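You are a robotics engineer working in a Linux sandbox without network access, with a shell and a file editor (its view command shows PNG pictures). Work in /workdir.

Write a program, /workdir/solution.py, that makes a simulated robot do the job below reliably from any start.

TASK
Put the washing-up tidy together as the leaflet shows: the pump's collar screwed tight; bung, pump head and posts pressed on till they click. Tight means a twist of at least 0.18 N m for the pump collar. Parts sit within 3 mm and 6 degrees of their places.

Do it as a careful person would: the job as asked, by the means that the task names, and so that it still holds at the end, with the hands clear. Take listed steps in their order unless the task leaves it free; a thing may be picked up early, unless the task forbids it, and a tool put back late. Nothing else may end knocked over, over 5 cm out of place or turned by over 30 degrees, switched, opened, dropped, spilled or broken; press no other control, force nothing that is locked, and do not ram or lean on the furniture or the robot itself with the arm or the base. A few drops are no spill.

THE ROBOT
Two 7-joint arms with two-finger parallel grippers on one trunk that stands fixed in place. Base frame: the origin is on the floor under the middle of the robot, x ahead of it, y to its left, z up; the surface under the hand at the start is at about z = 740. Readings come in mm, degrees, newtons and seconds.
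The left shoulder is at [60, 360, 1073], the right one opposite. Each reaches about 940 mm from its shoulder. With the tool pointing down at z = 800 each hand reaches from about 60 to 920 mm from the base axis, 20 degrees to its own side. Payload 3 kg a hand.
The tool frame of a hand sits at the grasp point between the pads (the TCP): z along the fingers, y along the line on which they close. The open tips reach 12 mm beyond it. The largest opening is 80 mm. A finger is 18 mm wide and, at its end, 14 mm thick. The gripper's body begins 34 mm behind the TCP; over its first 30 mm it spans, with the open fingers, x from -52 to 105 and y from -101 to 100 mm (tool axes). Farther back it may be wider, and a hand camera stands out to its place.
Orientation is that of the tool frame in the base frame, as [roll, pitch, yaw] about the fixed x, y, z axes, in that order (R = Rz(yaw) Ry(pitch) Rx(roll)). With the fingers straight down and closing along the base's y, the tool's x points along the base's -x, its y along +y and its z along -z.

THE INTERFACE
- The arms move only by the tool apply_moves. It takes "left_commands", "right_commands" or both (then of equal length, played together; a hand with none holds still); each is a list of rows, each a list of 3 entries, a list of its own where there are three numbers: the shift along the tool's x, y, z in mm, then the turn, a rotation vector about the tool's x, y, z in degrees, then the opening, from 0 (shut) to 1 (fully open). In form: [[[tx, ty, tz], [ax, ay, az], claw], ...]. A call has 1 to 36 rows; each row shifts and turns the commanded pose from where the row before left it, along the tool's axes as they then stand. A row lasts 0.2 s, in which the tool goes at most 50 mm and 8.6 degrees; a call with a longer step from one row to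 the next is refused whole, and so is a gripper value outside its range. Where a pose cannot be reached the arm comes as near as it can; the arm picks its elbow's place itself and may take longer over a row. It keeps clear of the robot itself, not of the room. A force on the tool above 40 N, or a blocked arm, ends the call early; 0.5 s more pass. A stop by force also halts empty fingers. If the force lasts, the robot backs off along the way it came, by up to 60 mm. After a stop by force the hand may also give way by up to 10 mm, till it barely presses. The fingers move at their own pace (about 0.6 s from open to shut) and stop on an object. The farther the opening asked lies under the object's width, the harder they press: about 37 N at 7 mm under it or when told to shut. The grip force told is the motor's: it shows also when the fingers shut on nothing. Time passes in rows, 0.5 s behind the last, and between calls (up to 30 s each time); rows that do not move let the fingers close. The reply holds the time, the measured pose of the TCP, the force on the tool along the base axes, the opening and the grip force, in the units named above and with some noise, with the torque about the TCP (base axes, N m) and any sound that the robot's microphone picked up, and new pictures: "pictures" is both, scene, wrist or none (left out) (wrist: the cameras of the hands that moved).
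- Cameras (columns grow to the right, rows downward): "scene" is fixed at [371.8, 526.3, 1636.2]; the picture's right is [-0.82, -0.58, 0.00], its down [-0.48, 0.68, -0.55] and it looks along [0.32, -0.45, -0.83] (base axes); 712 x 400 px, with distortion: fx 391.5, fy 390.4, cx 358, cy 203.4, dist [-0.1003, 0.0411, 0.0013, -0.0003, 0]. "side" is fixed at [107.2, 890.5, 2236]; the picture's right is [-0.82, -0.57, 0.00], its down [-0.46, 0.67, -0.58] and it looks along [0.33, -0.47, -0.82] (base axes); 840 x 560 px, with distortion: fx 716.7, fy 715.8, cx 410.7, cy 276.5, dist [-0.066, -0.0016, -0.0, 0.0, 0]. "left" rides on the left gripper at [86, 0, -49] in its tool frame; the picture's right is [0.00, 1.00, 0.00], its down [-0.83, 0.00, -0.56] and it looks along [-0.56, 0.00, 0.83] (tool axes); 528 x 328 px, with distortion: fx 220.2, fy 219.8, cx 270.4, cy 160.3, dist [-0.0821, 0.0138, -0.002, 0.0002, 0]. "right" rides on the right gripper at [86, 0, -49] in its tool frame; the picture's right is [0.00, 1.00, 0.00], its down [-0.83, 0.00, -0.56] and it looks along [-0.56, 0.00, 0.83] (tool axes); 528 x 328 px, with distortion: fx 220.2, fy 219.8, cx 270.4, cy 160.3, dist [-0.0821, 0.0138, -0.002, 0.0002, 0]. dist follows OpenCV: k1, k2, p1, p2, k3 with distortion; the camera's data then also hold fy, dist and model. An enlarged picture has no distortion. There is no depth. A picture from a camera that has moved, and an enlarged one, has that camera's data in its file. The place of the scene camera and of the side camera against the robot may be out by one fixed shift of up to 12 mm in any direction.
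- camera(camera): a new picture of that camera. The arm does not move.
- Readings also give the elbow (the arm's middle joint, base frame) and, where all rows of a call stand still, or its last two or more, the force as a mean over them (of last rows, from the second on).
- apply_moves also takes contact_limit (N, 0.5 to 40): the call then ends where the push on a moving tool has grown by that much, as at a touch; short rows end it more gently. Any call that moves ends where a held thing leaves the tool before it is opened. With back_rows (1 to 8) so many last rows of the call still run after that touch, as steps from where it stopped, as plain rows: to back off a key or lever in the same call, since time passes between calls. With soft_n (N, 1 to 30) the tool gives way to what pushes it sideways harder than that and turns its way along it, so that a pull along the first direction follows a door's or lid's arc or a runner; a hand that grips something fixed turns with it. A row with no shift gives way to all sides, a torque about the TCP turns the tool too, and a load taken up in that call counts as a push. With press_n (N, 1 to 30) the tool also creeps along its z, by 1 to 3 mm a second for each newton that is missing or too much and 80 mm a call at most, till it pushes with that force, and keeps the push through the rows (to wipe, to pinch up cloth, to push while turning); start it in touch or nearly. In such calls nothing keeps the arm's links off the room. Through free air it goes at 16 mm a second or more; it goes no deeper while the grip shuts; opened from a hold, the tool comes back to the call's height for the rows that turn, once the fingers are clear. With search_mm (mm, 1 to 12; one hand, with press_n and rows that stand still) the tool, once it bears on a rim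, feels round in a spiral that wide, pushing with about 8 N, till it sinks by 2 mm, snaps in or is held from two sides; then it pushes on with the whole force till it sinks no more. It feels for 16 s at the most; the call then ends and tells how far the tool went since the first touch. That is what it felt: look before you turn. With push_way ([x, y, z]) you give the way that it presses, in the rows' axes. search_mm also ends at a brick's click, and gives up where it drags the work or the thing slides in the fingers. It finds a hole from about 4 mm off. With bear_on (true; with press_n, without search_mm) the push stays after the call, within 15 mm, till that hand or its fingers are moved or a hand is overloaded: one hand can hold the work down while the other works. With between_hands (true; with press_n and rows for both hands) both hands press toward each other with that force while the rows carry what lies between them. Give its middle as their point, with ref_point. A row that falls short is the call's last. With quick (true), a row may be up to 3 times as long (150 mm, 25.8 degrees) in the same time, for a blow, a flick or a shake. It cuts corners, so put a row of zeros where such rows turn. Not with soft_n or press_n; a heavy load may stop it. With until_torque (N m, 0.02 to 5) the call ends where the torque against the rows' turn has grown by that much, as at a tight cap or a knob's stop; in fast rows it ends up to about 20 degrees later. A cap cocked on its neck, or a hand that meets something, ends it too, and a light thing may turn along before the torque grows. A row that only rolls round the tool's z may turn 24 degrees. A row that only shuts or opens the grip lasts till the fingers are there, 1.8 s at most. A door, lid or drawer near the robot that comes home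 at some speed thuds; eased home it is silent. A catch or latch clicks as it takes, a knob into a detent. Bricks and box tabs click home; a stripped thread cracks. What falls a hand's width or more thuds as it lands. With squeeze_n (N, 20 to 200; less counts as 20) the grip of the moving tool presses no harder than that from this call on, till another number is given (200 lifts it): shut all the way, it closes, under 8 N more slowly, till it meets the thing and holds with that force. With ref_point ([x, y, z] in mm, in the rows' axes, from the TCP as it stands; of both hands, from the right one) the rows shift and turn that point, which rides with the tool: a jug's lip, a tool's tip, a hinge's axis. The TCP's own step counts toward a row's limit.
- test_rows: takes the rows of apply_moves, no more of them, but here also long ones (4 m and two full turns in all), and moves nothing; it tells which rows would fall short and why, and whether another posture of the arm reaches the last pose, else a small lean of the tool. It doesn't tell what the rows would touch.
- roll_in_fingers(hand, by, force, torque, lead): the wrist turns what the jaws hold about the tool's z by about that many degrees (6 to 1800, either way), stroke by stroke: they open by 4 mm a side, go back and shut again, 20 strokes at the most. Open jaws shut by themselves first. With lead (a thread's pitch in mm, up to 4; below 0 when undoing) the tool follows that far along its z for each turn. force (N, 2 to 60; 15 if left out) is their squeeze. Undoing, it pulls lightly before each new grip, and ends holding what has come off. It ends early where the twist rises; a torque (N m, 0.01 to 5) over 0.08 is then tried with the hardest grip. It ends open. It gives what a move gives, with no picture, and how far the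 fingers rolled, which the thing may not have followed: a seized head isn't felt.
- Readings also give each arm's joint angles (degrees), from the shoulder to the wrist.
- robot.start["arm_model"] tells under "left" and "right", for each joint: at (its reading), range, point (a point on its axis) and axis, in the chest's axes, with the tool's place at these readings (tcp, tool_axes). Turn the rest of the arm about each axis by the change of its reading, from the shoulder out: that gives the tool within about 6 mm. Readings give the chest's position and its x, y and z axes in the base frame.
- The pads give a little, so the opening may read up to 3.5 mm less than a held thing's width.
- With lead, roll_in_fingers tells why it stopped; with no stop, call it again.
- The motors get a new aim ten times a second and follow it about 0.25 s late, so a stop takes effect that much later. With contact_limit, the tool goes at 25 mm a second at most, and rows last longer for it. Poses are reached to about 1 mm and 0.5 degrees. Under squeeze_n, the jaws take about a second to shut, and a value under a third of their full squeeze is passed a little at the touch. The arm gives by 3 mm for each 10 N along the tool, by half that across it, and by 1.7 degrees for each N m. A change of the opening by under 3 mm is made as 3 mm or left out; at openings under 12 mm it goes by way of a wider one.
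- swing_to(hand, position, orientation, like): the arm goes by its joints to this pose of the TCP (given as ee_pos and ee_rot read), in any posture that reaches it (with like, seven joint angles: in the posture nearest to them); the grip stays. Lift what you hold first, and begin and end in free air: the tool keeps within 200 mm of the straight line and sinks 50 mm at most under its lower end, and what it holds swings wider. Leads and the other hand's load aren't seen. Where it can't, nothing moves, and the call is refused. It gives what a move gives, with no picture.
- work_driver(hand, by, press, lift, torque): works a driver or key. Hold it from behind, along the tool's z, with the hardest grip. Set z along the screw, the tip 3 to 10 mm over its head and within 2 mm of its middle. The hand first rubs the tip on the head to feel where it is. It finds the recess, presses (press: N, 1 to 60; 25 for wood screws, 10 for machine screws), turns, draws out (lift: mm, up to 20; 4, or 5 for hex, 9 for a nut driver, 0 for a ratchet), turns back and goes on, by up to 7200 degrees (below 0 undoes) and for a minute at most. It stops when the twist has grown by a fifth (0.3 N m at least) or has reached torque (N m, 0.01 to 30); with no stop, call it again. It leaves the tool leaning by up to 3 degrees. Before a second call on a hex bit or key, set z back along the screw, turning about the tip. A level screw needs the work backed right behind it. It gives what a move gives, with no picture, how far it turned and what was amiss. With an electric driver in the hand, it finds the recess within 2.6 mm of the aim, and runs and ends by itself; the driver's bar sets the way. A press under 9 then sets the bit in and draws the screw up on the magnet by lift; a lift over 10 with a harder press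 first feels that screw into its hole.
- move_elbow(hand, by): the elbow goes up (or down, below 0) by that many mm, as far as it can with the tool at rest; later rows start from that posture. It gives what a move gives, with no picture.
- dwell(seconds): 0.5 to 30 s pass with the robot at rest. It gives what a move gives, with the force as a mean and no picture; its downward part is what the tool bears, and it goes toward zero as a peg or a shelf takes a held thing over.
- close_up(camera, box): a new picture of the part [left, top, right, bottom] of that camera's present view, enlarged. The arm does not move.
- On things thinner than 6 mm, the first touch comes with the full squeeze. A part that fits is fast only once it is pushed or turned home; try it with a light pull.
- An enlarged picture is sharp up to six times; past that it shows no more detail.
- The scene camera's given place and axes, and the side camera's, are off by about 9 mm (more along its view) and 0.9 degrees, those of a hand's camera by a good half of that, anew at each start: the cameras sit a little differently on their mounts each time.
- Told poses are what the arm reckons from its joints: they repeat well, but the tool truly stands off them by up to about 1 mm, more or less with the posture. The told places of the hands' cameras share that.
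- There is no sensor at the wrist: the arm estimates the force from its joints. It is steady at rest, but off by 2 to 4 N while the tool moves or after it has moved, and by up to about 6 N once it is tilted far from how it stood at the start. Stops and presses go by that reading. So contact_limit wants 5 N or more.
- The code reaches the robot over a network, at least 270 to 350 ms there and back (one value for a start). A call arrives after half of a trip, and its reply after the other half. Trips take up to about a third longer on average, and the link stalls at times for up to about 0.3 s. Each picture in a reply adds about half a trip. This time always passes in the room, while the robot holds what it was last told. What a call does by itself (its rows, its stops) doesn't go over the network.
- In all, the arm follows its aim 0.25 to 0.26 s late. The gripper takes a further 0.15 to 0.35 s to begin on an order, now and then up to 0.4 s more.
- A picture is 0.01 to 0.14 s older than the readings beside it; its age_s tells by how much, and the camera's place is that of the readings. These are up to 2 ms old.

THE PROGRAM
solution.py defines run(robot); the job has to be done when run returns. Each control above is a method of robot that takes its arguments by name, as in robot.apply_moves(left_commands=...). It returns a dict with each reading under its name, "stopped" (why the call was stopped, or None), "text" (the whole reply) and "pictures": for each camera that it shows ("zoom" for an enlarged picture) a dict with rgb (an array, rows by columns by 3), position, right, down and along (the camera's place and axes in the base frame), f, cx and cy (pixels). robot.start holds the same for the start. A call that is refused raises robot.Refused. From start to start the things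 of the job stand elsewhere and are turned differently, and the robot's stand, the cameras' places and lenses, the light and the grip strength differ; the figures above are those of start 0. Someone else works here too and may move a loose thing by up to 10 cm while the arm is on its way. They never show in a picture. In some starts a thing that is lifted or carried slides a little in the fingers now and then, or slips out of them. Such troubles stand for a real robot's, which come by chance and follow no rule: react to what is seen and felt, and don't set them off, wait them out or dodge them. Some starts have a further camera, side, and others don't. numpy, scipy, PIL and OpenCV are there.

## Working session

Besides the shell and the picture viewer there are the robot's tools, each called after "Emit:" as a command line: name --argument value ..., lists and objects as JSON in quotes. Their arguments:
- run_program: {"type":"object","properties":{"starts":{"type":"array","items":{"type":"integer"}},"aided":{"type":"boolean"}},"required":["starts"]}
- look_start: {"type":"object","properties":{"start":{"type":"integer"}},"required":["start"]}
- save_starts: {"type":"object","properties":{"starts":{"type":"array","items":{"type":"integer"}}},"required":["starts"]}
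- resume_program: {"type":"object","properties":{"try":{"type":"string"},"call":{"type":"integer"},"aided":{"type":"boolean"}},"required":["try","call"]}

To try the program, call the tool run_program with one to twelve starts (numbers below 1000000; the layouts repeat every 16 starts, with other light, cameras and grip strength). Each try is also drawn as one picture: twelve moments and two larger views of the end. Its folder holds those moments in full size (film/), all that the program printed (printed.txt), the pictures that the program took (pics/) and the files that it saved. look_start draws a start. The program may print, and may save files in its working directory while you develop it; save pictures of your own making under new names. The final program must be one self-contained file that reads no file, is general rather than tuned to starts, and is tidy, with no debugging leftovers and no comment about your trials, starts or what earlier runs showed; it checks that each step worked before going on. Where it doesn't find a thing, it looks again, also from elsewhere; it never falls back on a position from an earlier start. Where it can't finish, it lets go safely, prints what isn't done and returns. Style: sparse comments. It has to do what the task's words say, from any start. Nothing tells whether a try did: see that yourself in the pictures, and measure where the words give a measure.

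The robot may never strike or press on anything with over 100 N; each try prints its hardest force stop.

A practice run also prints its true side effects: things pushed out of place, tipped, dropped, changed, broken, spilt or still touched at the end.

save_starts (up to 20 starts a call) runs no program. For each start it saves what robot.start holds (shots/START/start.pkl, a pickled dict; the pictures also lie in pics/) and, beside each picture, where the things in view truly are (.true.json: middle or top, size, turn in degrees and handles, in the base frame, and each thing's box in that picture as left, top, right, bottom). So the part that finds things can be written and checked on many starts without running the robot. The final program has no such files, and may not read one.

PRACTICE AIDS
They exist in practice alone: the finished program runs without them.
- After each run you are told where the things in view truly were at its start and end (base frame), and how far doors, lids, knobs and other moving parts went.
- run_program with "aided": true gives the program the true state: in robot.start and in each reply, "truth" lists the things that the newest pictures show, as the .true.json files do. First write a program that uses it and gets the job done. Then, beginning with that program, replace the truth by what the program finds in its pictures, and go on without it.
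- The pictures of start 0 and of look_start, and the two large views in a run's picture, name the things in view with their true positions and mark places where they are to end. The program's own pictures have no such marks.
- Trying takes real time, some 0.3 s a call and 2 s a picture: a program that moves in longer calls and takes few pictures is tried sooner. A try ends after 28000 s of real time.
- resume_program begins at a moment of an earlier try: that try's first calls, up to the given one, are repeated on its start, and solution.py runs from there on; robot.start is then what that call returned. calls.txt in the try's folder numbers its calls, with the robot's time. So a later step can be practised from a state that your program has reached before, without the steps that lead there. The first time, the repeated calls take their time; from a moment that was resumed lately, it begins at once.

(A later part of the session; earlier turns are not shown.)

```bash
cd /workdir && cat src/g_job.py | head -420
```

```text
# ---------------------------------------------------------------- the job

# A part's pose on the base, how far above it the part meets a rim, and whether it clicks.
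Seat = collections.namedtuple("Seat", "name place entry clicks")
LEAFLET_STEPS = (
    Seat("bung", shift(0, ROW, 13.5), 7.2, True),
    Seat("flask", shift(WELL, ROW, FLOOR), 22, False),
    Seat("tube", shift(WELL, ROW, FLOOR + 14), 82, False),
    Seat("collar", shift(WELL, ROW, FLOOR + 94), 40, False),
    Seat("head", shift(WELL, ROW, FLOOR + 120), 13, True),
    Seat("divider", shift(-SLOT, ROW, FLOOR), 24, False),
    Seat("divider", shift(SLOT, ROW, FLOOR), 24, False),
    Seat("cup", shift(RING, ROW, FLOOR), 11, False),
    Seat("post", shift(-BOSS[0], BOSS[1], 14.5), 12, True),
    Seat("post", shift(*BOSS, 14.5), 12, True),
    Seat("bar", shift(0, BOSS[1], 163), 14.5, False))
HOSTS = {"tube": ("flask", 96), "collar": ("flask", 96), "head": ("tube", 120)}
THREAD, TWIST, LEAN = 9.0, 0.3, 10.0
TABLE_AREA = (250, -640), (1080, 740)
POKES = [(0, 0)] + [(r * np.cos(a), r * np.sin(a)) for r, n in ((1.1, 4), (2.2, 8)) for a in np.arange(n) * 2 * np.pi / n]


def widened(points, margin):
    return np.vstack([points + margin * np.array(d) for d in itertools.product((-1, 1), (-1, 1), (0,))])


def around(shape, T, margin):
    return widened(apply(T, shape.corners), margin)


class Job:
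    def __init__(self, robot):
        self.robot, self.bench = robot, Bench()
        self.arms = [Arm(robot, "left"), Arm(robot, "right")]
        self.planner = Planner(self.bench, self.arms)
        self.base, self.fitted, self.done = None, {}, set()
        self.lost, self.sweeps, self.stalls, self.turns = [], 0, 0, 0

    # ------------------------------------------------------------ getting about

    def travel(self, arm, T, *beyond):
        if not self.go(arm, T, *beyond):
            raise Trouble(f"the {arm.name} arm cannot get to {np.round(T[:3, 3])}")

    def go(self, arm, T, *beyond):
        """Takes the tool to a pose, if it can get there and on to some others; returns whether it could."""
        for other in self.arms:
            if other is not arm or (arm.wound and not arm.load):
                self.park(other)
        arrived = False
        try:
            for afresh in (False, True):
                if afresh:
                    self.park(arm, afresh)
                route = self.planner.route(arm, T)
                if arm.able(route + [arm.coordinates(P) for P in beyond]):
                    arm.follow(route)
                    arrived = True
                    break
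        finally:
            if not (arrived or arm.dropped):
                self.planner.banned += [(arm, P) for P in (T, *beyond)]
        return arrived

    def park(self, arm, afresh=False):
        """Takes an arm up to its own side, and if need be brings its joints back to their middles."""
        T = shift(470, 480 * arm.side, 1100) @ DOWN
        if afresh or arm.wound or arm.side * arm.aim[1, 3] < 380 or arm.aim[2, 3] < 1060 or arm.aim[0, 3] > 560:
            route = self.planner.route(arm, T)
            if arm.able(route):
                arm.follow(route)
            else:
                arm.line(shift(z=1080 - arm.aim[2, 3]) @ arm.aim)
            if afresh or arm.wound or gap(arm.at, T)[0] > 10:
                with contextlib.suppress(self.robot.Refused):
                    arm.unwind(T)

    def watch(self, target, distance, slant, yaws=range(0, 360, 20), arms=None):
        """Brings a free hand's camera to look at a point; returns that arm."""
        cloud, found = self.bench.cloud(), []
        for arm, extra in itertools.product(arms or [arm for arm in self.arms if not arm.load], (0, 15)):
            tools = self.planner.viewpoints(arm, target, distance + 4 * extra, slant + extra, yaws)
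            cost, T = self.planner.best(arm, tools, 80, cloud)
            found += [(cost + extra / 3, arm, T)] if T is not None else []
        if not found:
            raise Trouble(f"no camera can look at {np.round(target)}")
        _, arm, T = min(found, key=lambda one: one[0])
        arm.opening = 80
        self.travel(arm, T)
        return arm

    # ------------------------------------------------------------ finding things

    def sweep(self):
        """Pictures of the whole table, from three places with each hand, and from others each time."""
        views, aside = [], (0, 45, -45)[self.sweeps % 3]
        self.sweeps += 1
        for arm in self.arms:
            arm.opening, own = 0 if arm.load else 80, []
            for x, y, pitch in ((530, 100, 19), (680, 270, 20), (530, 400, 19)):
                self.travel(arm, shift(x - abs(aside), (y + aside) * arm.side, 1105) @ turn("y", pitch) @ DOWN)
                load = [(arm.load.kind.shape, arm.at @ arm.held)] if arm.load else []
                own += [arm.close_up([u, v, u + 284, v + 176], load) for u in (0, 244) for v in (0, 152)]
            if arm.lens.wood is None:
                learn_wood(own)
            views += own
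        return views

    def calibrate(self, guess, distances, doubt):
        """Looks at the base from several sides with each hand, to learn how the cameras sit."""
        views = []
        for arm, yaw, distance in itertools.product(self.arms, (-70, 0, 70), distances):
            yaws = heading(guess[:3, 3] - arm.shoulder) + yaw + np.array([-10, 0, 10])
            with contextlib.suppress(Trouble):
                self.watch(guess[:3, 3], distance, 25, yaws, [arm])
                views.append(arm.look(around(BASE, guess, 15)))
        return calibrate(views, guess, doubt * np.array([1, 1, 0.7, 0.09, 0.09, 0.2]), 1 + len(distances))

    def recalibrate(self):
        """Near and far views at the place of work tell a camera's shift from its turn."""
        self.free_hands()
        found = self.calibrate(self.base.pose, [175, 300], 5)
        if found is None:
            self.lost.append(self.base)
            raise Trouble("the cameras do not agree on the base")
        self.base.pose = found

    def survey(self):
        """Finds everything that is neither fitted nor held."""
        views = self.sweep()
        if self.base is None:
            guess = self.bench.search(Scan(views, *TABLE_AREA), KINDS["base"], [0])[1]
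            found = None if guess is None else self.calibrate(guess, [320], 14)
            if found is None:
                raise Trouble("the base was not found")
            self.base = Thing(KINDS["base"], found)
        scan = Scan(views, *TABLE_AREA)
        self.bench.sides, self.lost = scan.table(), []
        self.bench.things = [self.base, *self.fitted.values()]
        guess = scan.leaflet()
        T, edges, _ = self.bench.refit(showing(views, LEAFLET, guess), KINDS["leaflet"], guess, 20)
        self.bench.things.append(Thing(KINDS["leaflet"], T if edges > 0.5 else guess))
        self.bench.things += [arm.load for arm in self.arms if arm.load and arm.load is not self.base]
        if self.sweeps > 1:
            self.relocate(self.base, scan)
        for kind in TRAYS:
            self.discover(scan, kind)
        scan = Scan(views, *TABLE_AREA, self.bench.clutter())
        for kind in PARTS:
            for _ in range(len(self.bench.named(kind.name)), sum(seat.name == kind.name for seat in LEAFLET_STEPS)):
                self.discover(scan, kind)

    def discover(self, scan, kind):
        """Adds a thing of this kind to the bench if it is seen; one that has fallen over has to fit clearly better."""
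        usual = 2 if kind.name == "bung" else 1
        worth, T = self.bench.search(scan, kind, range(usual))
        if worth < 0.9:
            rival, other = self.bench.search(scan, kind, range(usual, len(kind.rests)))
            T = other if rival > worth + 0.08 else T
        if T is not None:
            self.bench.things.append(Thing(kind, T))

    def relocate(self, thing, scan):
        worth, T = self.bench.search(scan, thing.kind, range(len(thing.kind.rests)), thing)
        thing.confirmed = T is not None and np.linalg.norm(apply(T, thing.kind.shape.middle) - thing.middle) < 3
        if T is not None:
            thing.pose = T
        return T is not None

    def seek(self, thing):
        """Looks for a thing near where it last was, and failing that over the whole table."""
        if thing not in self.bench.things:
            return
        centre, views = np.r_[thing.middle[:2], TABLE], []
        reach = 135 + thing.kind.shape.reach
        self.bench.things.remove(thing)
        try:
            arms = None
            for yaws in (range(-70, -10, 10), range(20, 80, 10)):
                with contextlib.suppress(Trouble):
                    arms = [self.watch(centre, 2 * reach + 50, 20, yaws, arms)]
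                    views.append(arms[0].look(widened(centre, 0.8 * reach)))
            found = views and self.relocate(thing, Scan(views, centre[:2] - reach, centre[:2] + reach,
                                                        self.bench.clutter()))
        finally:
            self.bench.things.append(thing)
        if not found:
            self.survey()

    def sight(self, view, thing, reach):
        """Corrects a thing's place from one picture; returns whether it is there, as that or the last search shows."""
        for settle in (0, 14, 26) if thing.base is None and thing is not self.base else (0,):
            T, edges, colour = self.bench.refit([view], thing.kind, thing.pose, reach, thing, settle)
            if edges + min(colour, 0.15) > 0.65:
                thing.pose, thing.confirmed = T, False
                return True
        return (thing.base or thing).confirmed

    # ------------------------------------------------------------ taking and putting

    def pick(self, thing, move):
        arm, planned = move.arm, thing.pose
        arm.opening = opening_for(move.width)
        self.travel(arm, move.take @ shift(z=-STANDOFF), move.take)
        if not self.sight(arm.look(around(thing.kind.shape, planned, 12)), thing, 7):
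            self.seek(thing)
            raise Trouble(f"the {thing.kind.name} was not where it had been seen")
        take = thing.kind.nearest(thing.pose, planned) @ inv(planned) @ move.take
        distance, degrees = gap(take, move.take)
        if degrees > 10 or (distance > 2 and self.planner.crowding(arm, take, arm.opening, self.bench.cloud()) == np.inf):
            raise Trouble(f"the {thing.kind.name} has to be taken another way")
        arm.line(take @ shift(z=-STANDOFF))
        if not arm.feel((STANDOFF - 28) * take[:3, 2], 9):
            arm.trim(take @ shift(z=-28))
            arm.feel(28 * take[:3, 2], 9)
        if (take - arm.at)[:3, 3] @ take[:3, 2] < 3:
            arm.grip(0)
        if not thing.kind.thinnest - 4 < arm.width < move.width + 4.5 or arm.opening:
            arm.grip(opening_for(move.width))
            arm.line(take @ shift(z=-STANDOFF))
            self.planner.banned.append((arm, move.take))
            self.seek(thing)
            raise Trouble(f"the hand missed the {thing.kind.name}")
        arm.load, arm.held = thing, shift(y=-(inv(arm.at) @ take)[1, 3]) @ inv(arm.at) @ thing.pose
        arm.offers, thing.confirmed = 0, False
        thing.fallen |= abs(thing.pose[2, 2]) < 0.7
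        arm.line(shift(z=22) @ arm.aim, 7)

    def bring(self, arm, goals, rise):
        """Carries the load over the easiest of some goals; returns that goal."""
        thing, width = arm.load, opening_for(arm.width)
        tools = (np.array(goals)[:, None] @ thing.kind.twins @ inv(arm.held)).reshape(-1, 4, 4)
        tools[:, 2, 3] += np.clip(self.bench.ground(tools[:, :3, 3]) + 1 - lowest(fingers(width), tools), 1, 9)
        for _ in range(4):
            T = self.planner.best(arm, tools, width, self.bench.cloud(thing))[1]
            if T is not None and self.go(arm, shift(z=rise - 1) @ T, T):
                return shift(z=-1) @ T @ arm.held
        raise Trouble(f"the {thing.kind.name} cannot be put down as it is held")

    def inspect(self, arm, points=np.zeros((0, 3)), trust=0.04):
        """A picture of the load and some points; corrects how the load sits, a large slide only if it fits better."""
        shape = arm.load.kind.shape
        view = arm.look(np.vstack([around(shape, arm.at @ arm.held, 10), points]))
        others, before = self.bench.solids(arm.load), arm.at @ arm.held
        best, best_share = before, 0.45
        for k, doubt in enumerate(([1.2, 0.6, 1.2, 0.5, 0.6, 1], [3, 1, 4, 1, 5, 2], [9, 2, 14, 2, 20, 3])):
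            T = fit([view], shape, before, doubt, others, arm.at)
            T = swivel(view, shape, T, others) if shape is HEAD else T
            share = view.match(shape, T, others)[0]
            if share > best_share + k * trust:
                best, best_share = T, share
        arm.held = inv(arm.at) @ (arm.load.kind.nearest(best, before) if arm.load.kind.fold == ROUND else best)
        arm.load.pose = arm.at @ arm.held
        return view

    def release(self, arm):
        if arm.load:
            arm.load.pose, arm.load = arm.at @ arm.held, None
        arm.grip(opening_for(arm.width))
        arm.line(arm.aim @ shift(z=-STANDOFF), 20)

    def set_down(self, arm, goals):
        thing = arm.load
        goal = self.bring(arm, goals, 32)
        self.inspect(arm)
        T = shift(z=12) @ thing.kind.nearest(goal, thing.pose) @ inv(arm.held)
        if lowest(fingers(round(arm.width)), T) > TABLE + 10:
            arm.line(T)
        arm.feel([0, 0, TABLE - 6 - lowest(thing.kind.shape, arm.aim @ arm.held)], 6.5, 2)
        self.release(arm)
        thing.pose = shift(z=TABLE - lowest(thing.kind.shape, thing.pose)) @ thing.pose
        if not self.sight(arm.look(around(thing.kind.shape, thing.pose, 20)), thing, 14):
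            self.seek(thing)

    def free_hands(self):
        """Sets down what a hand still holds, as it is held if no steady pose can be had."""
        for arm in self.arms:
            try:
                if arm.load:
                    self.set_down(arm, self.planner.laid(arm.load))
            except Trouble:
                if not arm.load:
                    raise
                T = pose((arm.at @ arm.held)[:3, :3], [0, 0, 0])
                T = shift(z=TABLE - lowest(arm.load.kind.shape, T)) @ T
                self.set_down(arm, [shift(*spot) @ turn("z", yaw) @ T for spot in self.planner.spots(arm.load)
                                    for yaw in range(0, 360, 45)])

    def centre_base(self):
        """Moves the base to where both hands can work on it, unless it stands there."""
        self.free_hands()
        for _, T, stays in self.planner.base_places(self.base)[:60]:
            move = None if stays else self.planner.move(self.base, self.base.pose, [T], 25)
            if move:
                self.pick(self.base, move)
                self.set_down(move.arm, [T])
            if move or stays:
                return

    # ------------------------------------------------------------ fitting a part

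    def goal(self, seat):
        T = self.base.pose @ seat.place
        if seat.name in HOSTS:
            host, height = HOSTS[seat.name]
            T[:2, 3] = apply(self.bench.named(host)[0].pose, [0, 0, height])[:2]
        return T

    def goals(self, seat, slanted):
        """The hand's camera keeps a slanted hold from standing the bung quite upright, so it goes in leaning."""
        goal = self.goal(seat)
        if seat.name == "bung" and slanted:
            return [goal @ turn("z", yaw) @ turn("y", LEAN) for yaw in range(0, 360, 15)]
        return [goal]

    def align(self, arm, seat, lean, again):
        """Looks at the load and its seat, and brings the one right over the other."""
        mouth = shift(z=seat.entry) @ self.goal(seat)
        near = apply(mouth, list(itertools.product((-45, 45), (-45, 45), (-20, 0))))
        view = self.inspect(arm, near, 0.015 if again else 0.04)
        if again and view.match(arm.load.kind.shape, arm.load.pose, self.bench.solids(arm.load))[0] < 0.3:
            arm.offers = 3
            raise Trouble(f"the {seat.name} does not sit in the fingers as it should")
        host = self.bench.named(HOSTS[seat.name][0])[0] if seat.name in HOSTS else self.base
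        if not self.sight(view, host, 7 if host is self.base else 5):
            self.lost.append(self.base)
            raise Trouble(f"the {host.kind.name} is not where it was")
        T = shift(z=seat.entry + 3) @ arm.load.kind.nearest(self.goal(seat) @ lean, arm.load.pose) @ inv(arm.held)
        arm.line(shift(z=max(0, arm.aim[2, 3] - T[2, 3])) @ T, 10)
        arm.feel([0, 0, T[2, 3] - arm.aim[2, 3] - 0.01], 8)
        return T

    def insert(self, arm, seat):
        """Lowers or presses the load into its seat, feeling round for the way in; returns whether it is upright."""
        def left():
            return (arm.at @ arm.held)[2, 3] - self.goal(seat)[2, 3]

        goal = self.bring(arm, self.goals(seat, arm.held[2, 2] > -0.78), seat.entry + 24)
        lean = pose((inv(self.goal(seat)) @ goal)[:3, :3], 0)
        for k, poke in enumerate([(0, 0), *POKES]):
            if k in (0, 1, 6):
                T = self.align(arm, seat, lean, k > 0)
            else:
                arm.line(shift(*poke) @ T, 10)
            arm.trim(shift(*poke) @ T)
            arm.feel([0, 0, -left() - 4], 11, 4 if seat.entry > 20 else 2)
            clicked = seat.clicks and left() < 9 and self.press(arm, left() + 3, 28)
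            if clicked or left() < (4 if seat.clicks else 2.5) and (k or not seat.clicks):
                return lean[2, 2] > 0.999
            arm.line(shift(z=seat.entry + 3 - left()) @ arm.aim, 10)
        self.lost.append(self.base)
        raise Trouble(f"the {seat.name} does not go into its place")

    def press(self, arm, travel, force):
        """Pushes straight down with a force; returns whether there was a click since the last time it was heard."""
        if not arm.feel([0, 0, -travel - 0.3 * force], force, 1.2):
            arm.line(shift(z=arm.at[2, 3] - arm.aim[2, 3]) @ arm.aim)
        return "snap" in arm.heard

    def handiest(self, tools, opening, thing):
        """The arm and the one of some tool poses with which a thing is best reached."""
        _, T, arm = self.planner.handiest(tools, opening, self.bench.cloud(thing))
        if T is None:
            raise Trouble(f"no hand can reach the {thing.kind.name}")
        return arm, T.copy()

    def poke_home(self, thing):
        """Presses a part home with the shut fingertips; returns whether it clicked."""
        top = shift(*apply(thing.pose, [0, 0, thing.kind.shape.corners[:, 2].max()]) + (12.3 + 8) * UP)
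        arm, T = self.handiest(top @ np.array([turn("z", yaw) for yaw in range(0, 360, 15)]) @ DOWN, 0, thing)
        arm.opening, arm.heard = 0, ""
        self.travel(arm, shift(z=12) @ T, T)
        arm.feel([0, 0, -24], 7)
        clicked = self.press(arm, 8, 33)
        arm.line(shift(z=STANDOFF) @ T)
        arm.grip(60)
        return clicked

    def height(self, index):
        """How far above its final place a picture shows a part, or None where it is not seen on its seat."""
        seat, thing = LEAFLET_STEPS[index], self.fitted[index]
        shape, others = thing.kind.shape, self.bench.solids(thing)
        goal = shift(z=-THREAD * (seat.name == "collar")) @ thing.kind.nearest(self.goal(seat), thing.pose)
        start = shift(z=np.clip(thing.pose[2, 3] - goal[2, 3], 0, 12)) @ goal
        top = apply(start, [0, 0, shape.corners[:, 2].max()])
        arm = min(self.arms, key=lambda arm: np.linalg.norm(arm.at[:3, 3] - top))
        for yaws in (None, range(0, 180, 20), range(180, 360, 20)):
            if yaws:
                arm = self.watch(top, 170, 35, yaws)
            elif np.linalg.norm(arm.at[:3, 3] - top) > 130:
                continue
            view = arm.look(around(shape, start, 15))
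            lean = 3 if seat.name == "divider" else 0.5
            T = hunt([view], shape, start, start, [1.2, 1.2, 9, lean, lean, 3], others)
            T = polish([view], shape, T, start, start, np.array([0.4, 0.4, 3, lean / 2, lean / 2, 2]), others)
            T = swivel(view, shape, T, others) if shape is HEAD else T
            T = view.likelier(shape, T, upended(shape, T), others) if shape is CUP else T
            if view.match(shape, T, others)[0] > 0.45:
                thing.pose = T
                return T[2, 3] - goal[2, 3]
        return None

    def screw(self, index):
        """Turns the collar down its thread; returns whether it is tight."""
        collar, T = self.fitted[index], shift(z=19) @ self.goal(LEAFLET_STEPS[index])
        seated = T[2, 3] - THREAD
        arm, T = self.handiest(T @ collar.kind.twins @ DOWN, 56, collar)
        arm.opening = 56
        self.travel(arm, shift(z=40) @ T, T)
        if not self.sight(arm.look(around(COLLAR, collar.pose, 15)), collar, 5):
            self.lost.append(self.base)
            raise Trouble("the collar is not where it was")
        T[:3, 3] = collar.pose[:3, 3] + 19 * UP
        for _ in range(6):
            level = shift(*T[:3, 3]) @ turn("z", arm.coordinates()[5]) @ DOWN
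            arm.line(level)
            arm.trim(level)
            arm.read(self.robot.roll_in_fingers(hand=arm.name, by=360, force=15, torque=TWIST, lead=3))
```

```bash
cd /workdir && cat src/g_job.py | tail -n +420
```

```text
            arm.read(self.robot.roll_in_fingers(hand=arm.name, by=360, force=15, torque=TWIST, lead=3))
            arm.aim, T[2, 3] = arm.at, max(arm.at[2, 3], seated)
            if "twist" in arm.stopped:
                self.stalls += 1
                break
        T[2, 3], collar.pose = seated, shift(z=seated - 19 - collar.pose[2, 3]) @ collar.pose
        arm.follow([arm.coordinates(), arm.coordinates(T @ turn("z", -6))])
        arm.line(T)
        arm.trim(pose(arm.at[:3, :3], T[:3, 3]))
        try:
            return arm.wrench(TWIST) > 0.75 * TWIST or self.stalls > 2
        finally:
            self.release(arm)

    def straighten(self, index, skew):
        """Turns the head on its stem, which may undo its click, and presses it on again."""
        head = self.fitted[index]
        tools = head.pose @ np.array([grip for grip, width, _ in head.kind.grips if width > 20])
        arm, T = self.handiest(tools, 40, head)
        arm.opening, arm.heard = 40, ""
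        self.travel(arm, T @ shift(z=-STANDOFF), T)
        self.turns += 1
        self.done.discard(index)
        try:
            if not arm.feel(STANDOFF * T[:3, 2], 9):
                arm.trim(T)
                arm.grip(0)
                arm.line(head.pose @ turn("z", -skew) @ inv(head.pose) @ T)
                if self.press(arm, 3, 28):
                    self.done.add(index)
        finally:
            self.release(arm)

    def clear_round(self, thing, goals):
        """Sets aside the nearest of the parts that keep the hands from a thing; returns whether there was one."""
        skin, things = apply(thing.pose, thing.kind.shape.skin(4)), self.bench.things
        gaps = {other: clearance(other.kind.shape, other.pose, skin, 110) for other in things
                if other.kind in PARTS and other is not thing and other.base is None}
        self.bench.things = [other for other in things if gaps.get(other, 110) >= 110]
        helps = self.planner.fitting(thing, goals)[0]
        self.bench.things = things
        for other in sorted((other for other in gaps if helps and gaps[other] < 110), key=gaps.get):
            poses = [T for T in self.planner.laid(other) if np.linalg.norm(T[:3, 3] - thing.middle) > 190]
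            move = poses and self.planner.move(other, other.pose, poses)
            if move:
                self.pick(other, move)
                self.set_down(move.arm, [move.put])
                return True
        return False

    def hover(self, arm, T, thing):
        """Brings the shut fingertips over a pose beside a thing, as a new picture shows the thing to lie."""
        arm.opening, planned = 0, thing.middle
        self.travel(arm, shift(z=30) @ T, T)
        self.lost.append(thing)
        self.sight(arm.look(around(thing.kind.shape, thing.pose, 12)), thing, 7)
        T = shift(*(thing.middle - planned)[:2], 30) @ T
        arm.line(T)
        arm.trim(T)

    def shove(self, thing):
        """Pushes or drags a thing out into more room; returns whether there was a way to."""
        plan = self.planner.shove(thing)
        if plan:
            arm, T, way, drag = plan
            self.hover(arm, T, thing)
            touched = arm.feel([0, 0, -38 if drag else -30], 6 if drag else 8, 2)
            if touched and drag:
                arm.feel(-1.5 * UP, 25, 2)
            if touched == drag:
                arm.feel(way, 18 if drag else 9)
            arm.line(shift(*STANDOFF * UP - 8 * unit(way)) @ arm.aim, 15)
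        return bool(plan)

    def topple(self, thing):
        """Rolls a bar that lies on its side onto its face by dragging its upper edge; returns whether it tried."""
        if thing.kind.name != "bar" or abs(thing.pose[2, 2]) > 0.5:
            return False
        top = shift(*thing.middle + (9 + 12.3) * UP) @ turn("z", heading(thing.pose[:, 2]))
        tools = np.array([top @ shift(x) @ turn("z", yaw) @ DOWN for x in (10, -10) for yaw in (0, 180)])
        _, T, arm = self.planner.handiest(tools, 0, self.bench.cloud(thing))
        if T is not None:
            way = unit(T[:3, 3] - top[:3, 3])
            self.hover(arm, T, thing)
            arm.feel([0, 0, -34], 6, 2)
            for vector in (-2.5 * UP, 7 * way, 10 * way - 2 * UP):
                arm.feel(vector, 25, 2)
            arm.line(shift(z=STANDOFF) @ arm.aim, 15)
        return T is not None

    def fetch(self, seat):
        """Takes up a part; returns the arm, or None where a thing was only set down elsewhere."""
        self.free_hands()
        loose = [thing for thing in self.bench.named(seat.name) if thing.base is None]
        if not loose:
            self.survey()
            raise Trouble(f"the {seat.name} was not found")
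        goals = {thing: self.goals(seat, thing.pose[2, 2] < 0.7) for thing in loose}
        plans = [(thing, *self.planner.fitting(thing, goals[thing])) for thing in loose]
        plans = [plan for plan in plans if plan[1]]
        if not plans:
            if any(self.topple(thing) or self.clear_round(thing, goals[thing]) or self.shove(thing) for thing in loose):
                return None
            self.lost += loose
            raise Trouble(f"the {seat.name} lies where neither hand can take it")
        thing, move, direct = min(plans, key=lambda plan: plan[1].cost + 20 * (not plan[2]))
        self.pick(thing, move)
        if direct:
            return move.arm
        self.set_down(move.arm, [move.put])
        return None

    def standing_in(self, seat):
        """The part, not yet counted as fitted, that stands in a seat, or None."""
        for thing in self.bench.named(seat.name):
            x, y, z = apply(inv(self.goal(seat)), thing.pose[:3, 3])
            if (thing.base is None and all(arm.load is not thing for arm in self.arms) and thing.pose[2, 2] > 0.98
                    and np.hypot(x, y) < 4 and abs(z) < (seat.entry if seat.clicks else 4)):
                return thing
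        return None

    def put(self, index):
        """Takes a part to its seat and lets go of it; returns False where a thing was only set down elsewhere."""
        seat = LEAFLET_STEPS[index]
        holding = [arm for arm in self.arms if arm.load and arm.load.kind.name == seat.name and arm.offers < 3]
        arm = holding[0] if holding else self.fetch(seat)
        if not arm:
            return False
        thing, arm.heard = arm.load, ""
        arm.offers += 1
        upright = self.insert(arm, seat)
        if seat.clicks and "snap" in arm.heard:
            self.done.add(index)
        arm.held = arm.held if upright else inv(arm.at) @ self.goal(seat)
        self.fasten(index, thing)
        self.release(arm)
        if "pop" in arm.heard:
            self.done -= {index, *(k for k, other in enumerate(LEAFLET_STEPS) if other.name in ("head", "post"))}
        if index in self.done and not upright:
            self.poke_home(thing)
        return True

    def fasten(self, index, thing):
        thing.attach(self.base)
        self.fitted[index] = thing

    def loosen(self, index):
        self.fitted.pop(index).attach(None)
        self.done.discard(index)

    def secure(self, index):
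        """Presses or screws home a part that still needs it, and checks that it is in its place."""
        seat, thing = LEAFLET_STEPS[index], self.fitted[index]
        if seat.clicks and index not in self.done and self.poke_home(thing):
            self.done.add(index)
        height, fast = self.height(index), seat.clicks or seat.name == "collar"
        if height is None:
            self.seek(self.base)
            height = self.height(index)
        if height is None and index in self.done:
            return
        if height is None or (height >= 4 and not fast):
            self.loosen(index)
            self.lost += [thing] * (height is None)
            raise Trouble(f"the {seat.name} is not seen in its place")
        if seat.name == "collar" and index not in self.done:
            if not self.screw(index):
                raise Trouble("the collar is not tight")
            height = self.height(index) or 0
        skew = heading((inv(self.goal(seat)) @ thing.pose)[:, 0])
        if seat.name == "head" and abs(skew) > 2.5 + self.turns:
            self.straighten(index, skew)
            raise Trouble("the spout was turned aside")
        if seat.name == "post" and thing.fallen and index not in self.done and height < 2.2:
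            self.loosen(index)
            thing.pose = upended(POST, thing.pose)
            raise Trouble("the post does not click, so it has to be turned end for end")
        if height >= (2.2 if seat.clicks and index not in self.done else 4):
            self.done.discard(index)
            raise Trouble(f"the {seat.name} is not home")
        self.done.add(index)
        thing.pose = shift(z=-height) @ thing.pose

    def review(self):
        """Looks the tidy over from both sides; a part that merely stands in it and is gone counts as loose again."""
        views, centre = [], apply(self.base.pose, [0, 0, 80])
        whole = BASE.carrying(self.bench.riders(self.base))
        for side in (90, 270):
            arm = self.watch(centre, 300, 35, heading(self.base.pose[:, 0]) + side + np.arange(-40, 41, 20))
            views.append(arm.look(around(whole, self.base.pose, 10)))
            if not self.sight(views[-1], self.base, 7):
                self.lost.append(self.base)
                raise Trouble("the base is not where it was")
        for index, thing in list(self.fitted.items()):
            matches = [view.match(thing.kind.shape, thing.pose, self.bench.solids(thing)) for view in views]
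            seen = [share for share, count in matches if count > 25]
            if thing.kind.name in ("divider", "cup", "bar") and seen and max(seen) < 0.3:
                self.done.discard(index)

    def fit_part(self, index):
        if index not in self.fitted:
            thing = self.standing_in(LEAFLET_STEPS[index])
            if thing:
                self.fasten(index, thing)
            elif not self.put(index):
                return False
        self.secure(index)
        return True

    def attempt(self, action, tries):
        """Tries an action until it works, each time after looking for what went astray."""
        for _ in range(tries):
            for arm in self.arms:
                self.lost += [arm.dropped] if arm.dropped else []
                arm.dropped = None
            try:
                while self.lost:
                    self.seek(self.lost[0])
                    self.lost = self.lost[1:]
                if action() is not False:
                    return True
            except (Trouble, self.robot.Refused, ValueError) as trouble:
                print(f"Trying again: {trouble}")
        return False

    def let_go(self):
        """Leaves both hands empty and clear of the work."""
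        self.attempt(self.free_hands, 3)
        for arm in self.arms:
            with contextlib.suppress(Trouble, self.robot.Refused):
                if arm.load:
                    arm.feel([0, 0, TABLE - lowest(arm.load.kind.shape, arm.aim @ arm.held)], 7)
                    self.release(arm)
                self.park(arm)

    def assemble(self):
        for index in range(len(LEAFLET_STEPS)):
            if index not in self.done and not self.attempt(functools.partial(self.fit_part, index), 16):
                return False
        return True

    def run(self):
        if self.attempt(self.survey, 4):
            self.attempt(self.centre_base, 4)
            self.attempt(self.recalibrate, 2)
            if self.assemble():
                self.attempt(self.review, 2)
                self.assemble()
        self.let_go()
        undone = [seat.name for index, seat in enumerate(LEAFLET_STEPS) if index not in self.done]
        print(f"Not done: {', '.join(undone)}." if undone else "The tidy is assembled.")


def run(robot):
    Job(robot).run()
```

```bash
cd /workdir && cat src/e_arm.py src/f_plan.py
```

```text
# ---------------------------------------------------------------- moving an arm

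class Trouble(Exception):
    """A step did not go as planned; the message says how."""


def dot(a, b):
    return (a * b).sum(-1, keepdims=True)


class Arm:
    """Keeps the commanded pose (aim), the measured one (at) and what the hand holds."""

    def __init__(self, robot, name):
        self.robot, self.name, self.side = robot, name, 1 if name == "left" else -1
        self.shoulder = np.add(robot.start["chest position"], robot.start["arm_model"][name]["point"][0])
        self.lens, self.load, self.held, self.dropped, self.heard = Lens(), None, None, None, ""
        self.offers = 0
        self.read(robot.start)
        self.aim, self.opening = self.at, min(80, self.width)

    def read(self, reply):
        R = Rotation.from_euler("xyz", reply[f"{self.name}_ee_rot"], degrees=True).as_matrix()
        self.at, self.width = pose(R, reply[f"{self.name}_ee_pos"]), reply[f"{self.name}_grip_width"]
        self.twist, self.stopped = reply[f"{self.name}_wrist_torque"][2], reply.get("stopped") or ""
        self.heard += str(reply.get("heard") or "")
        self.joints = reply[f"{self.name}_joint angles"]

    @property
    def wound(self):
        """Whether the shoulder's joints have drifted against each other, toward their ends."""
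        return abs(self.joints[0]) > 105 or abs(self.joints[2]) > 75

    def unwind(self, T):
        """Swings the tool to a pose, with the joints near their middles."""
        orientation = Rotation.from_matrix(T[:3, :3]).as_euler("xyz", degrees=True)
        self.read(self.robot.swing_to(hand=self.name, position=T[:3, 3].tolist(),
                                      orientation=orientation.tolist(), like=[0, -20, 0, 140, 0, 60, 0]))
        self.aim = self.at
        self.check_load()

    def check_load(self):
        if self.load and ("left the tool" in self.stopped or self.width < self.load.kind.thinnest - 5):
            self.load.pose = self.at @ self.held
            self.dropped, self.load = self.load, None
            raise Trouble(f"the {self.dropped.kind.name} slipped out of the fingers")

    def posture(self, T):
        """For tool poses, with the elbow up: wrist, elbow, the wrist's bend, its swing aside, and the hand's roll."""
        z, flange = T[..., :3, 2], T[..., :3, 3] - 207 * T[..., :3, 2]
        wrist = flange - 88 * unit((flange - self.shoulder) * [1, 1, 0])
        for _ in range(4):
            stretch = np.linalg.norm(wrist - self.shoulder, axis=-1, keepdims=True)
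            along, left = unit(wrist - self.shoulder), unit(np.cross(UP, wrist - self.shoulder))
            cos = np.clip((326.6 ** 2 + stretch ** 2 - 392.8 ** 2) / (2 * 326.6 * stretch), -1, 1)
            elbow = self.shoulder + 326.6 * (cos * along + np.sqrt(1 - cos ** 2) * np.cross(along, left))
            forearm = 0.978 * unit(wrist - elbow) + 0.21 * np.cross(left, unit(wrist - elbow))
            square = forearm - dot(forearm, z) * z
            sense = np.where(dot(square, np.cross(z, left)) < 0, -1, 1)
            out = unit(square) * sense
            wrist = flange - 88 * out
        bend = sense * np.arccos(np.clip(dot(forearm, z), -1, 1))
        swing = np.arccos(np.clip(dot(np.cross(out, z), left), -1, 1))
        roll = self.side * np.arctan2(dot(np.cross(out, T[..., :3, 0]), z), -dot(out, T[..., :3, 0]))
        bend, swing, roll = np.degrees([bend, swing, roll])[..., 0]
        return wrist, elbow, bend, swing, wrap(roll + 45) - 45

    def strain(self, T):
        """A cost for holding the tool at these poses, infinite out of reach."""
        wrist, _, bend, swing, roll = self.posture(T)
        stretch = np.linalg.norm(wrist - self.shoulder, axis=-1)
        tilt = np.degrees(np.arccos(np.clip(-T[..., 2, 2], -1, 1)))
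        excess = [(stretch - 660) / 18, (330 - stretch) / 30, (30 - bend) / 14, (swing - 45) / 18,
                  (abs(roll + 45) - 70) / 35, tilt / 22, (-60 - self.side * T[..., 1, 3]) / 80]
        able = (stretch < 718) & (stretch > 240) & (bend > -20) & (bend < 150) & (abs(roll + 45) < 155) & (tilt < 65)
        return np.where(able, (np.maximum(excess, 0) ** 2).sum(0), np.inf)

    def bodies(self, T, opening):
        wrist, elbow = self.posture(T)[:2]
        return [(fingers(round(opening)), T), (PALM, T), (FOREARM, pose(aligning(UP, elbow - wrist), wrist))]

    def coordinates(self, T=None):
        """Place, tilt and a yaw that is unwrapped as the last joint goes, of a pose or of the present aim."""
        T, roll = (self.aim, self.joints[6]) if T is None else (T, self.posture(T)[4])
        tilt, near = aligning(-UP, T[:3, 2]), heading(T[:3, 3] - self.shoulder) + self.side * roll
        return np.r_[T[:3, 3], rotvec(tilt)[:2], near + wrap(heading(tilt.T @ -T[:3, 0]) - near)]

    @staticmethod
    def placed(c):
        return pose(rotation([c[3], c[4], 0]), c[:3]) @ turn("z", c[5]) @ DOWN

    def leg(self, a, b, pace):
        """Poses, one a row, that ease from coordinates a to b."""
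        degrees = np.linalg.norm(b[3:5] - a[3:5]) + abs(b[5] - a[5])
        rows = max(np.linalg.norm(b[:3] - a[:3]) / pace, degrees / 7.5)
        if rows < 0.002:
            return []
        speeds = np.r_[0.3, 0.65, np.ones(int(np.ceil(rows)) - 1), 0.65, 0.3] if rows > 0.3 else np.ones(1)
        return [self.placed(a + (b - a) * f) for f in np.cumsum(speeds) / speeds.sum()]

    def rows(self, poses):
        steps = [unstep(inv(a) @ b).tolist() for a, b in zip([self.aim, *poses], poses)]
        return {f"{self.name}_commands": [[d[:3], d[3:], self.opening / 80] for d in steps]}

    def play(self, poses, **options):
        """Runs the poses, one a row; returns whether all were run."""
        for first in range(0, len(poses), 36):
            some = poses[first:first + 36]
            self.read(self.robot.apply_moves(**self.rows(some), pictures="none", **options))
            if self.stopped:
                way = unit(some[-1][:3, 3] - self.aim[:3, 3])
                along = shift(*way * (way @ (self.at - self.aim)[:3, 3])) @ self.aim
                self.aim = along if "contact_limit" in options and gap(along, self.at)[0] < 5 else self.at
            else:
                self.aim = some[-1]
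            self.check_load()
            if self.stopped:
                return False
        return True

    def able(self, route):
        """Whether the robot says that it can follow a route of coordinates."""
        count = max(1, 34 // (len(route) - 1))
        poses = [self.placed(a + (b - a) * (k + 1) / count) for a, b in zip(route, route[1:]) for k in range(count)][-36:]
        return "every row is in reach" in self.robot.test_rows(**self.rows(poses))["text"]

    def follow(self, route, pace=None):
        """Goes through free air along a route of coordinates."""
        pace = pace or (30 if self.load else 45)
        poses = [T for a, b in zip(route, route[1:]) for T in self.leg(a, b, pace)]
        for _ in range(2):
            if not self.play(poses):
                raise Trouble(f"the {self.name} arm was stopped: {self.stopped}")
            error = unstep(inv(self.aim) @ self.at)
            off = max(np.linalg.norm(error[:3]) / 3, np.linalg.norm(error[3:]) / 2)
            poses, self.aim = [self.aim] * 2, self.aim @ step(error * (1 if off > 1 else 0.3))
            if off <= 1:
                return
            if off > 4:
                break
        raise Trouble(f"the {self.name} arm fell short of its aim")

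    def line(self, T, pace=None):
        a, b = self.coordinates(), self.coordinates(T)
        b[5] = a[5] + wrap(b[5] - a[5])
        self.follow([a, b], pace)

    def trim(self, T):
        """Takes out what is left of the error between the tool and a pose close by."""
        for _ in range(4):
            distance, degrees = gap(self.at, T)
            if distance < 0.25 and degrees < 0.15:
                break
            self.play([self.aim @ inv(self.at) @ T])

    def feel(self, vector, force, pace=4.0):
        """Shifts the tool until it meets this force; returns whether it did."""
        count = int(np.ceil(np.linalg.norm(vector) / pace))
        return not self.play([shift(*np.multiply(vector, (k + 1) / count)) @ self.aim for k in range(count)],
                             contact_limit=force)

    def grip(self, opening):
        self.opening = min(80, opening)
        self.play([self.aim] * 2)

    def wrench(self, torque):
        """Shuts the fingers and turns them on, up to a torque; returns the most that they met."""
        def turned():
            """The mean of the torque reading and of what the arm's give tells."""
            self.play([self.aim @ turn("z", 1.5)] * 3)
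            return (self.twist + rotvec(inv(self.at) @ self.aim)[2] / 1.7) / 2

        free, most = turned(), 0
        self.grip(0)
        for _ in range(12):
            most = max(most, turned() - free)
            if most > torque:
                break
        return most

    def look(self, points, screens=()):
        """An enlarged picture of the hand's camera that holds the points."""
        q = apply(inv(self.at @ MOUNT @ step(self.lens.offset)), points)
        xy = np.clip(q[:, :2] / np.maximum(q[:, 2:], 1), -1.5, 1.5)
        r2 = dot(xy, xy)
        size = np.array([528, 328])
        uv = np.clip(size / 2 + 220 * xy * (1 - 0.08 * r2 + 0.014 * r2 * r2), 0, size)
        half = size / 2 * np.clip(((uv.max(0) - uv.min(0) + 20) / size).max(), 1 / 6, 1)
        middle = np.clip((uv.max(0) + uv.min(0)) / 2, half, size - half)
        return self.close_up([*middle - half, *middle + half], screens)

    def close_up(self, box, screens=()):
        picture = self.robot.close_up(camera=self.name, box=[float(v) for v in box])["pictures"]["zoom"]
        return View(picture, self.lens, [(fingers(round(self.width)), self.at), *screens])


# ---------------------------------------------------------------- planning

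STANDOFF = 70
Move = collections.namedtuple("Move", "cost arm width take put")


def clearance(shape, T, cloud, far=30.0):
    near = cloud[((cloud - apply(T, shape.middle)) ** 2).sum(1) < (shape.reach + far) ** 2]
    near = apply(inv(T), near)
    near = near[((near > shape.corners.min(0) - far) & (near < shape.corners.max(0) + far)).all(1)]
    return min(far, shape.distance(near).min()) if len(near) else far


def lowest(shape, T):
    return (T[..., 2, :3] @ shape.corners.T).min(-1) + T[..., 2, 3]


def opening_for(width):
    return min(80, round(width + 14))


class Planner:
    def __init__(self, bench, arms):
        self.bench, self.arms, self.banned, self.known = bench, arms, [], {}

    def route(self, arm, goal):
        """Coordinates that lead up, over and down, no higher than need be."""
        a, b = arm.coordinates(), arm.coordinates(goal)
        cloud = self.bench.cloud(arm.load)

        def clear(c):
            T = arm.placed(c)
            bodies = arm.bodies(T, max(arm.opening, arm.width))
            bodies += [(arm.load.kind.shape, T @ arm.held)] if arm.load else []
            return all(lowest(*body) > self.bench.ground(c[:3]) + 15 and clearance(*body, cloud) > 17 for body in bodies)

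        way = np.linspace(a, b, 2 + int(np.linalg.norm((b - a) * [1, 1, 0.5, 3, 3, 2]) / 22))
        for c in way:
            while not clear(c):
                c[2] += 10
                if c[2] > 1350:
                    raise Trouble("there is no clear way for the hand")
        # The route is a string drawn taut over these heights.
        heights = maximum_filter1d(way[:, 2] - np.linspace(a[2], b[2], len(way)), 3) + np.linspace(a[2], b[2], len(way))
        route, k = [a, np.r_[a[:2], heights[0], a[3:]]], 0
        while k < len(way) - 1:
            slopes = (heights[k + 1:] - heights[k]) / np.arange(1, len(way) - k)
            k += 1 + np.flatnonzero(slopes > slopes.max() - 0.3)[-1]
            route.append(np.r_[way[k, :2], heights[k], way[k, 3:]])
        return route + [b]

    def crowding(self, arm, T, opening, cloud):
        """A cost for how near the hand comes to things at a grip and on its ways in and out."""
        ways = [T @ shift(z=-d) for d in (0, 10, 25, 45, STANDOFF)]
        ways += [shift(z=d) @ P for P, rises in ((T, (15, 45, 90)), (ways[-1], (40, 100))) for d in rises]
        least, limits = np.full(3, 30.0), np.array([0.8, 3.5, 8]) * (0.6 if arm.load else 1)
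        for P in ways:
            least = np.minimum(least, [clearance(*body, cloud) for body in arm.bodies(P, opening)])
            if (least < limits).any():
                return np.inf
        return (np.maximum(([5, 18, 28] - least) / [2.5, 6, 8], 0) ** 2).sum()

    def strains(self, arm, tools, opening):
        strains = np.full(tools.shape[:-2], np.inf)
        above = (tools[..., 2, 2] < -0.4) & (lowest(PALM, tools) > self.bench.level + 3.5)
        if above.any():
            T = tools[above]
            clear = lowest(fingers(opening), T) > self.bench.ground(T[:, :3, 3]) + 0.9
            strains[above] = np.where(clear & (arm.posture(T)[0][:, 2] > self.bench.level + 95), arm.strain(T), np.inf)
        for banned, T in self.banned:
            if banned is arm:
                strains[np.abs(tools - T)[..., :3, :].max(-2) @ [1, 1, 1, 0.004] < 0.15] = np.inf
        return strains

    def best(self, arm, tools, opening, cloud, limit=np.inf):
        """The cheapest of some tool poses and its cost, if that is under the limit."""
        strains, found = self.strains(arm, tools, opening), None
        known = self.known.setdefault((arm, arm.load, opening, cloud.sum()), {})
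        for k in np.argsort(strains):
            if strains[k] >= limit:
                break
            key = tools[k].round(2).tobytes()
            if key not in known:
                known[key] = self.crowding(arm, tools[k], opening, cloud)
            cost = strains[k] + known[key]
            if cost < limit:
                limit, found = cost, tools[k]
        return (limit, found) if found is not None else (np.inf, None)

    def handiest(self, tools, opening, cloud):
        """The cost, the pose and the arm for the cheapest of some tool poses."""
        return min(((*self.best(arm, tools, opening, cloud), arm) for arm in self.arms), key=lambda one: one[0])

    def move(self, thing, start, goals, limit=np.inf):
        """The cheapest way to take a thing at the start pose and put it at one of the goals, or None."""
        kind, options, found = thing.kind, [], None
        rest = self.bench.cloud(thing)
        cloud = np.vstack([rest, apply(start, kind.shape.skin(4))])
        for arm, (grip, width, cost) in itertools.product(self.arms, kind.grips):
            takes, opening = start @ kind.twins @ grip, opening_for(width)
            first = cost + self.strains(arm, takes, opening).min()
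            if first < limit:
                puts = (np.array(goals)[:, None] @ kind.twins @ grip).reshape(-1, 4, 4)
                options.append((first, self.strains(arm, puts, opening).min(), cost, arm, width, takes, puts))
        for first, second, cost, arm, width, takes, puts in sorted(options, key=lambda option: option[0] + option[1]):
            if first + second >= limit:
                break
            more, take = self.best(arm, takes, opening_for(width), cloud, limit - second - cost)
            if take is not None:
                most, put = self.best(arm, puts, opening_for(width), rest, limit - more - cost)
                if put is not None:
                    limit = cost + more + most
                    found = Move(limit, arm, width, take, put @ inv(take) @ start)
        return found

    def room(self, but, above=0):
        """A function for the distance from table points to the nearest thing that stands higher than above."""
        cloud = self.bench.cloud(but)
        points = np.vstack([cloud[cloud[:, 2] > TABLE + above, :2], [[0, 0]]])
        tree = cKDTree(np.unique(np.round(points / 5), axis=0) * 5)
        return lambda places: np.minimum(tree.query(places[..., :2], distance_upper_bound=200)[0], 200)

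    def spots(self, thing, count=4):
        """Free places on the table, well apart, the roomiest first."""
        grid = np.mgrid[450:780:15, -330:400:15].reshape(2, -1).T.astype(float)
        room, tall = np.minimum(self.room(thing)(grid), self.bench.margin(grid)), self.room(thing, 40)(grid)
        cost = (np.maximum([(thing.kind.shape.reach + 80 - room) / 20, (170 - tall) / 40], 0) ** 2).sum(0)
        cost += (((grid - [560, 0]) / [120, 300]) ** 2).sum(1) + 100 * (room < thing.kind.shape.reach + 10)
        found = []
        for place in grid[np.argsort(cost)[:np.count_nonzero(cost < 100)]]:
            if len(found) < count and all(np.linalg.norm(place - other) > 130 for other in found):
                found.append(place)
        return found

    def laid(self, thing, rests=None):
        """Poses in which a thing could be set down on the table."""
        return [shift(*spot, TABLE) @ turn("z", yaw) @ rest for spot in self.spots(thing)
                for rest in (thing.kind.laid if rests is None else rests)
                for yaw in range(0, 360 if abs(rest[2, 2]) < 0.99 else max(30, 360 // thing.kind.fold), 30)]

    def promise(self, thing, poses, ends, cloud):
        """For each pose, a bound on the cost of moving the thing between there and one of the ends."""
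        kind, bounds = thing.kind, np.full(len(poses), np.inf)
        for arm, (grip, width, cost) in itertools.product(self.arms, kind.grips):
            tools, opening = kind.twins @ grip, opening_for(width)
            at_ends = (np.array(ends)[:, None] @ tools).reshape(-1, 4, 4)
            if self.strains(arm, at_ends, opening).min() < np.inf:
                costs = cost + self.strains(arm, np.array(poses)[:, None] @ tools, opening).min(1)
                gain = np.subtract(bounds, costs, where=costs < np.inf, out=np.zeros(len(poses))).max()
                bounds = np.minimum(bounds, costs + self.best(arm, at_ends, opening, cloud, gain)[0])
        return bounds

    def fitting(self, thing, goals):
        """The next move toward a goal, and whether it ends there; otherwise it sets the thing down to be taken anew."""
        direct, kind, rest = self.move(thing, thing.pose, goals), thing.kind, self.bench.cloud(thing)
        poses = self.laid(thing)
        poses += [T for T in self.laid(thing, kind.tipped) if T[2, 2] > thing.pose[2, 2] + 0.3]
        if (direct and direct.cost < 16) or not poses:
            return direct, True
        limit, found = direct.cost - 4 if direct else np.inf, None
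        firsts = self.promise(thing, poses, [thing.pose], np.vstack([rest, apply(thing.pose, kind.shape.skin(4))]))
        for _ in range(3):
            seconds = self.promise(thing, poses, goals, rest)
            for tried, k in enumerate(np.argsort(firsts / 2 + seconds)[:60]):
                if firsts[k] / 2 + seconds[k] >= limit or (found and tried > 8):
                    break
                second = self.move(thing, poses[k], goals, limit)
                first = second and self.move(thing, thing.pose, [poses[k]], 2 * (limit - second.cost))
                if first:
                    limit, found = first.cost / 2 + second.cost, first
            goals = [T for T, cost in zip(poses, seconds) if cost < np.inf]
            if found or direct or not goals or firsts.min() == np.inf:
                break
        return (found, False) if found else (direct, True)

    def shove(self, thing):
        """The arm, the tool pose and the shift with which shut fingers push or drag a thing into the most room."""
        skin, rest = apply(thing.pose, thing.kind.shape.skin(4)), self.bench.cloud(thing)
        floor, some = self.bench.ground(thing.middle), skin[::1 + len(skin) // 150]
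        rest = rest[(rest[:, 2] > floor + 1.5) & (np.linalg.norm(rest - thing.middle, axis=1) < 500)]
        low, tall = self.room(thing, floor + 1.5 - TABLE), self.room(thing, 35)
        top = skin[np.linalg.norm((skin - thing.middle)[:, :2], axis=1) < 12, 2].max(initial=floor + 3)
        hands = np.array([turn("z", yaw) @ turn("y", pitch) @ DOWN
                          for yaw in range(0, 360, 30) for pitch in (0, 22, -22, 44, -44)])
        hands[:, 2, 3] = -lowest(fingers(0), hands)

        def worth(way):
            gaps = [low(some + f * way).min() for f in np.linspace(0, 1, 11)]
            end = thing.middle + way
            if min(gaps) < min(gaps[0] - 1.5, 12) or self.bench.margin(end) < 90:
                return -np.inf
            return min(gaps[-1], 35) + min(tall(end), 170) / 3 - np.linalg.norm(end[:2] - [560, 0]) / 12

        ways = [turn("z", yaw)[:3, 0] * length for yaw in range(0, 360, 20) for length in (30, 70, 110)]
        for way in sorted((way for way in ways if worth(way) > -np.inf), key=worth, reverse=True)[:16]:
            along, across = (skin - thing.middle) @ unit(way), (skin - thing.middle) @ np.cross(UP, unit(way))
            behind = thing.middle + (along[abs(across) < 17].min() - 21) * unit(way)
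            tip = max(floor + 1.6, skin[abs(across) < 8, 2].max() - 5)
            swept = np.vstack([skin] + [rest - f * way for f in np.linspace(0, 1.1, 9)])
            for start, drag in ((shift(*behind[:2], tip), False), (shift(*thing.middle[:2], top + 3), True)):
                _, T, arm = self.handiest(start @ turn("z", heading(way)) @ hands, 0, swept)
                if T is not None and arm.strain(shift(*way) @ T) < np.inf:
                    return arm, T, way if drag else way + 8 * unit(way), drag
        return None

    def base_places(self, base):
        """Poses of the base from which both hands can work at ease, the best first, with their costs."""
        poses = np.array([base.pose] + [shift(x, y, TABLE) @ turn("z", yaw) for x in range(490, 680, 20)
                                        for y in range(-120, 170, 20) for yaw in range(0, 360, 15)])

        def spots(*points):
            return (poses[:, None] @ np.array([[*p, 0, 1] for p in points])[..., None])[..., :3, 0]

        outline = spots(*itertools.product(np.linspace(-132, 132, 9), (-60, 0, 60)))
        room = np.minimum(self.room(base)(outline), self.bench.margin(outline)).min(1)
        low, tall = (self.room(base, z)(spots((WELL, ROW), (0, ROW), (RING, ROW))).min(1) for z in (10, 45))
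        excess = [(75 - room) / 22, (160 - low) / 15, (190 - tall) / 35, (430 - outline[..., 0].min(1)) / 25]
        for arm, points in zip(self.arms, ([(WELL, ROW), (0, ROW)], [BOSS, (-BOSS[0], BOSS[1]), (RING, ROW)])):
            excess += list((np.linalg.norm((spots(*points) - arm.shoulder)[..., :2], axis=-1).T - 620) / 55)
        costs = (np.maximum(excess, 0) ** 2).sum(0) + 1000 * (room < 14)
        # A slanted hand cannot work from the cup's end when that end faces the robot.
        costs[1:] += 1.5 + (poses[1:, 0, 0] < -0.6)
        return [(costs[k], poses[k], k == 0) for k in np.argsort(costs)]

    def viewpoints(self, arm, target, distance, slant, yaws=range(0, 360, 20)):
        """Tool poses from which the camera looks at a target, at a slant from straight down."""
        return np.array([shift(*target) @ turn("z", yaw) @ turn("y", -slant) @ DOWN @ shift(z=-distance) @ ACROSS
                         @ inv(MOUNT) for yaw in yaws])
```

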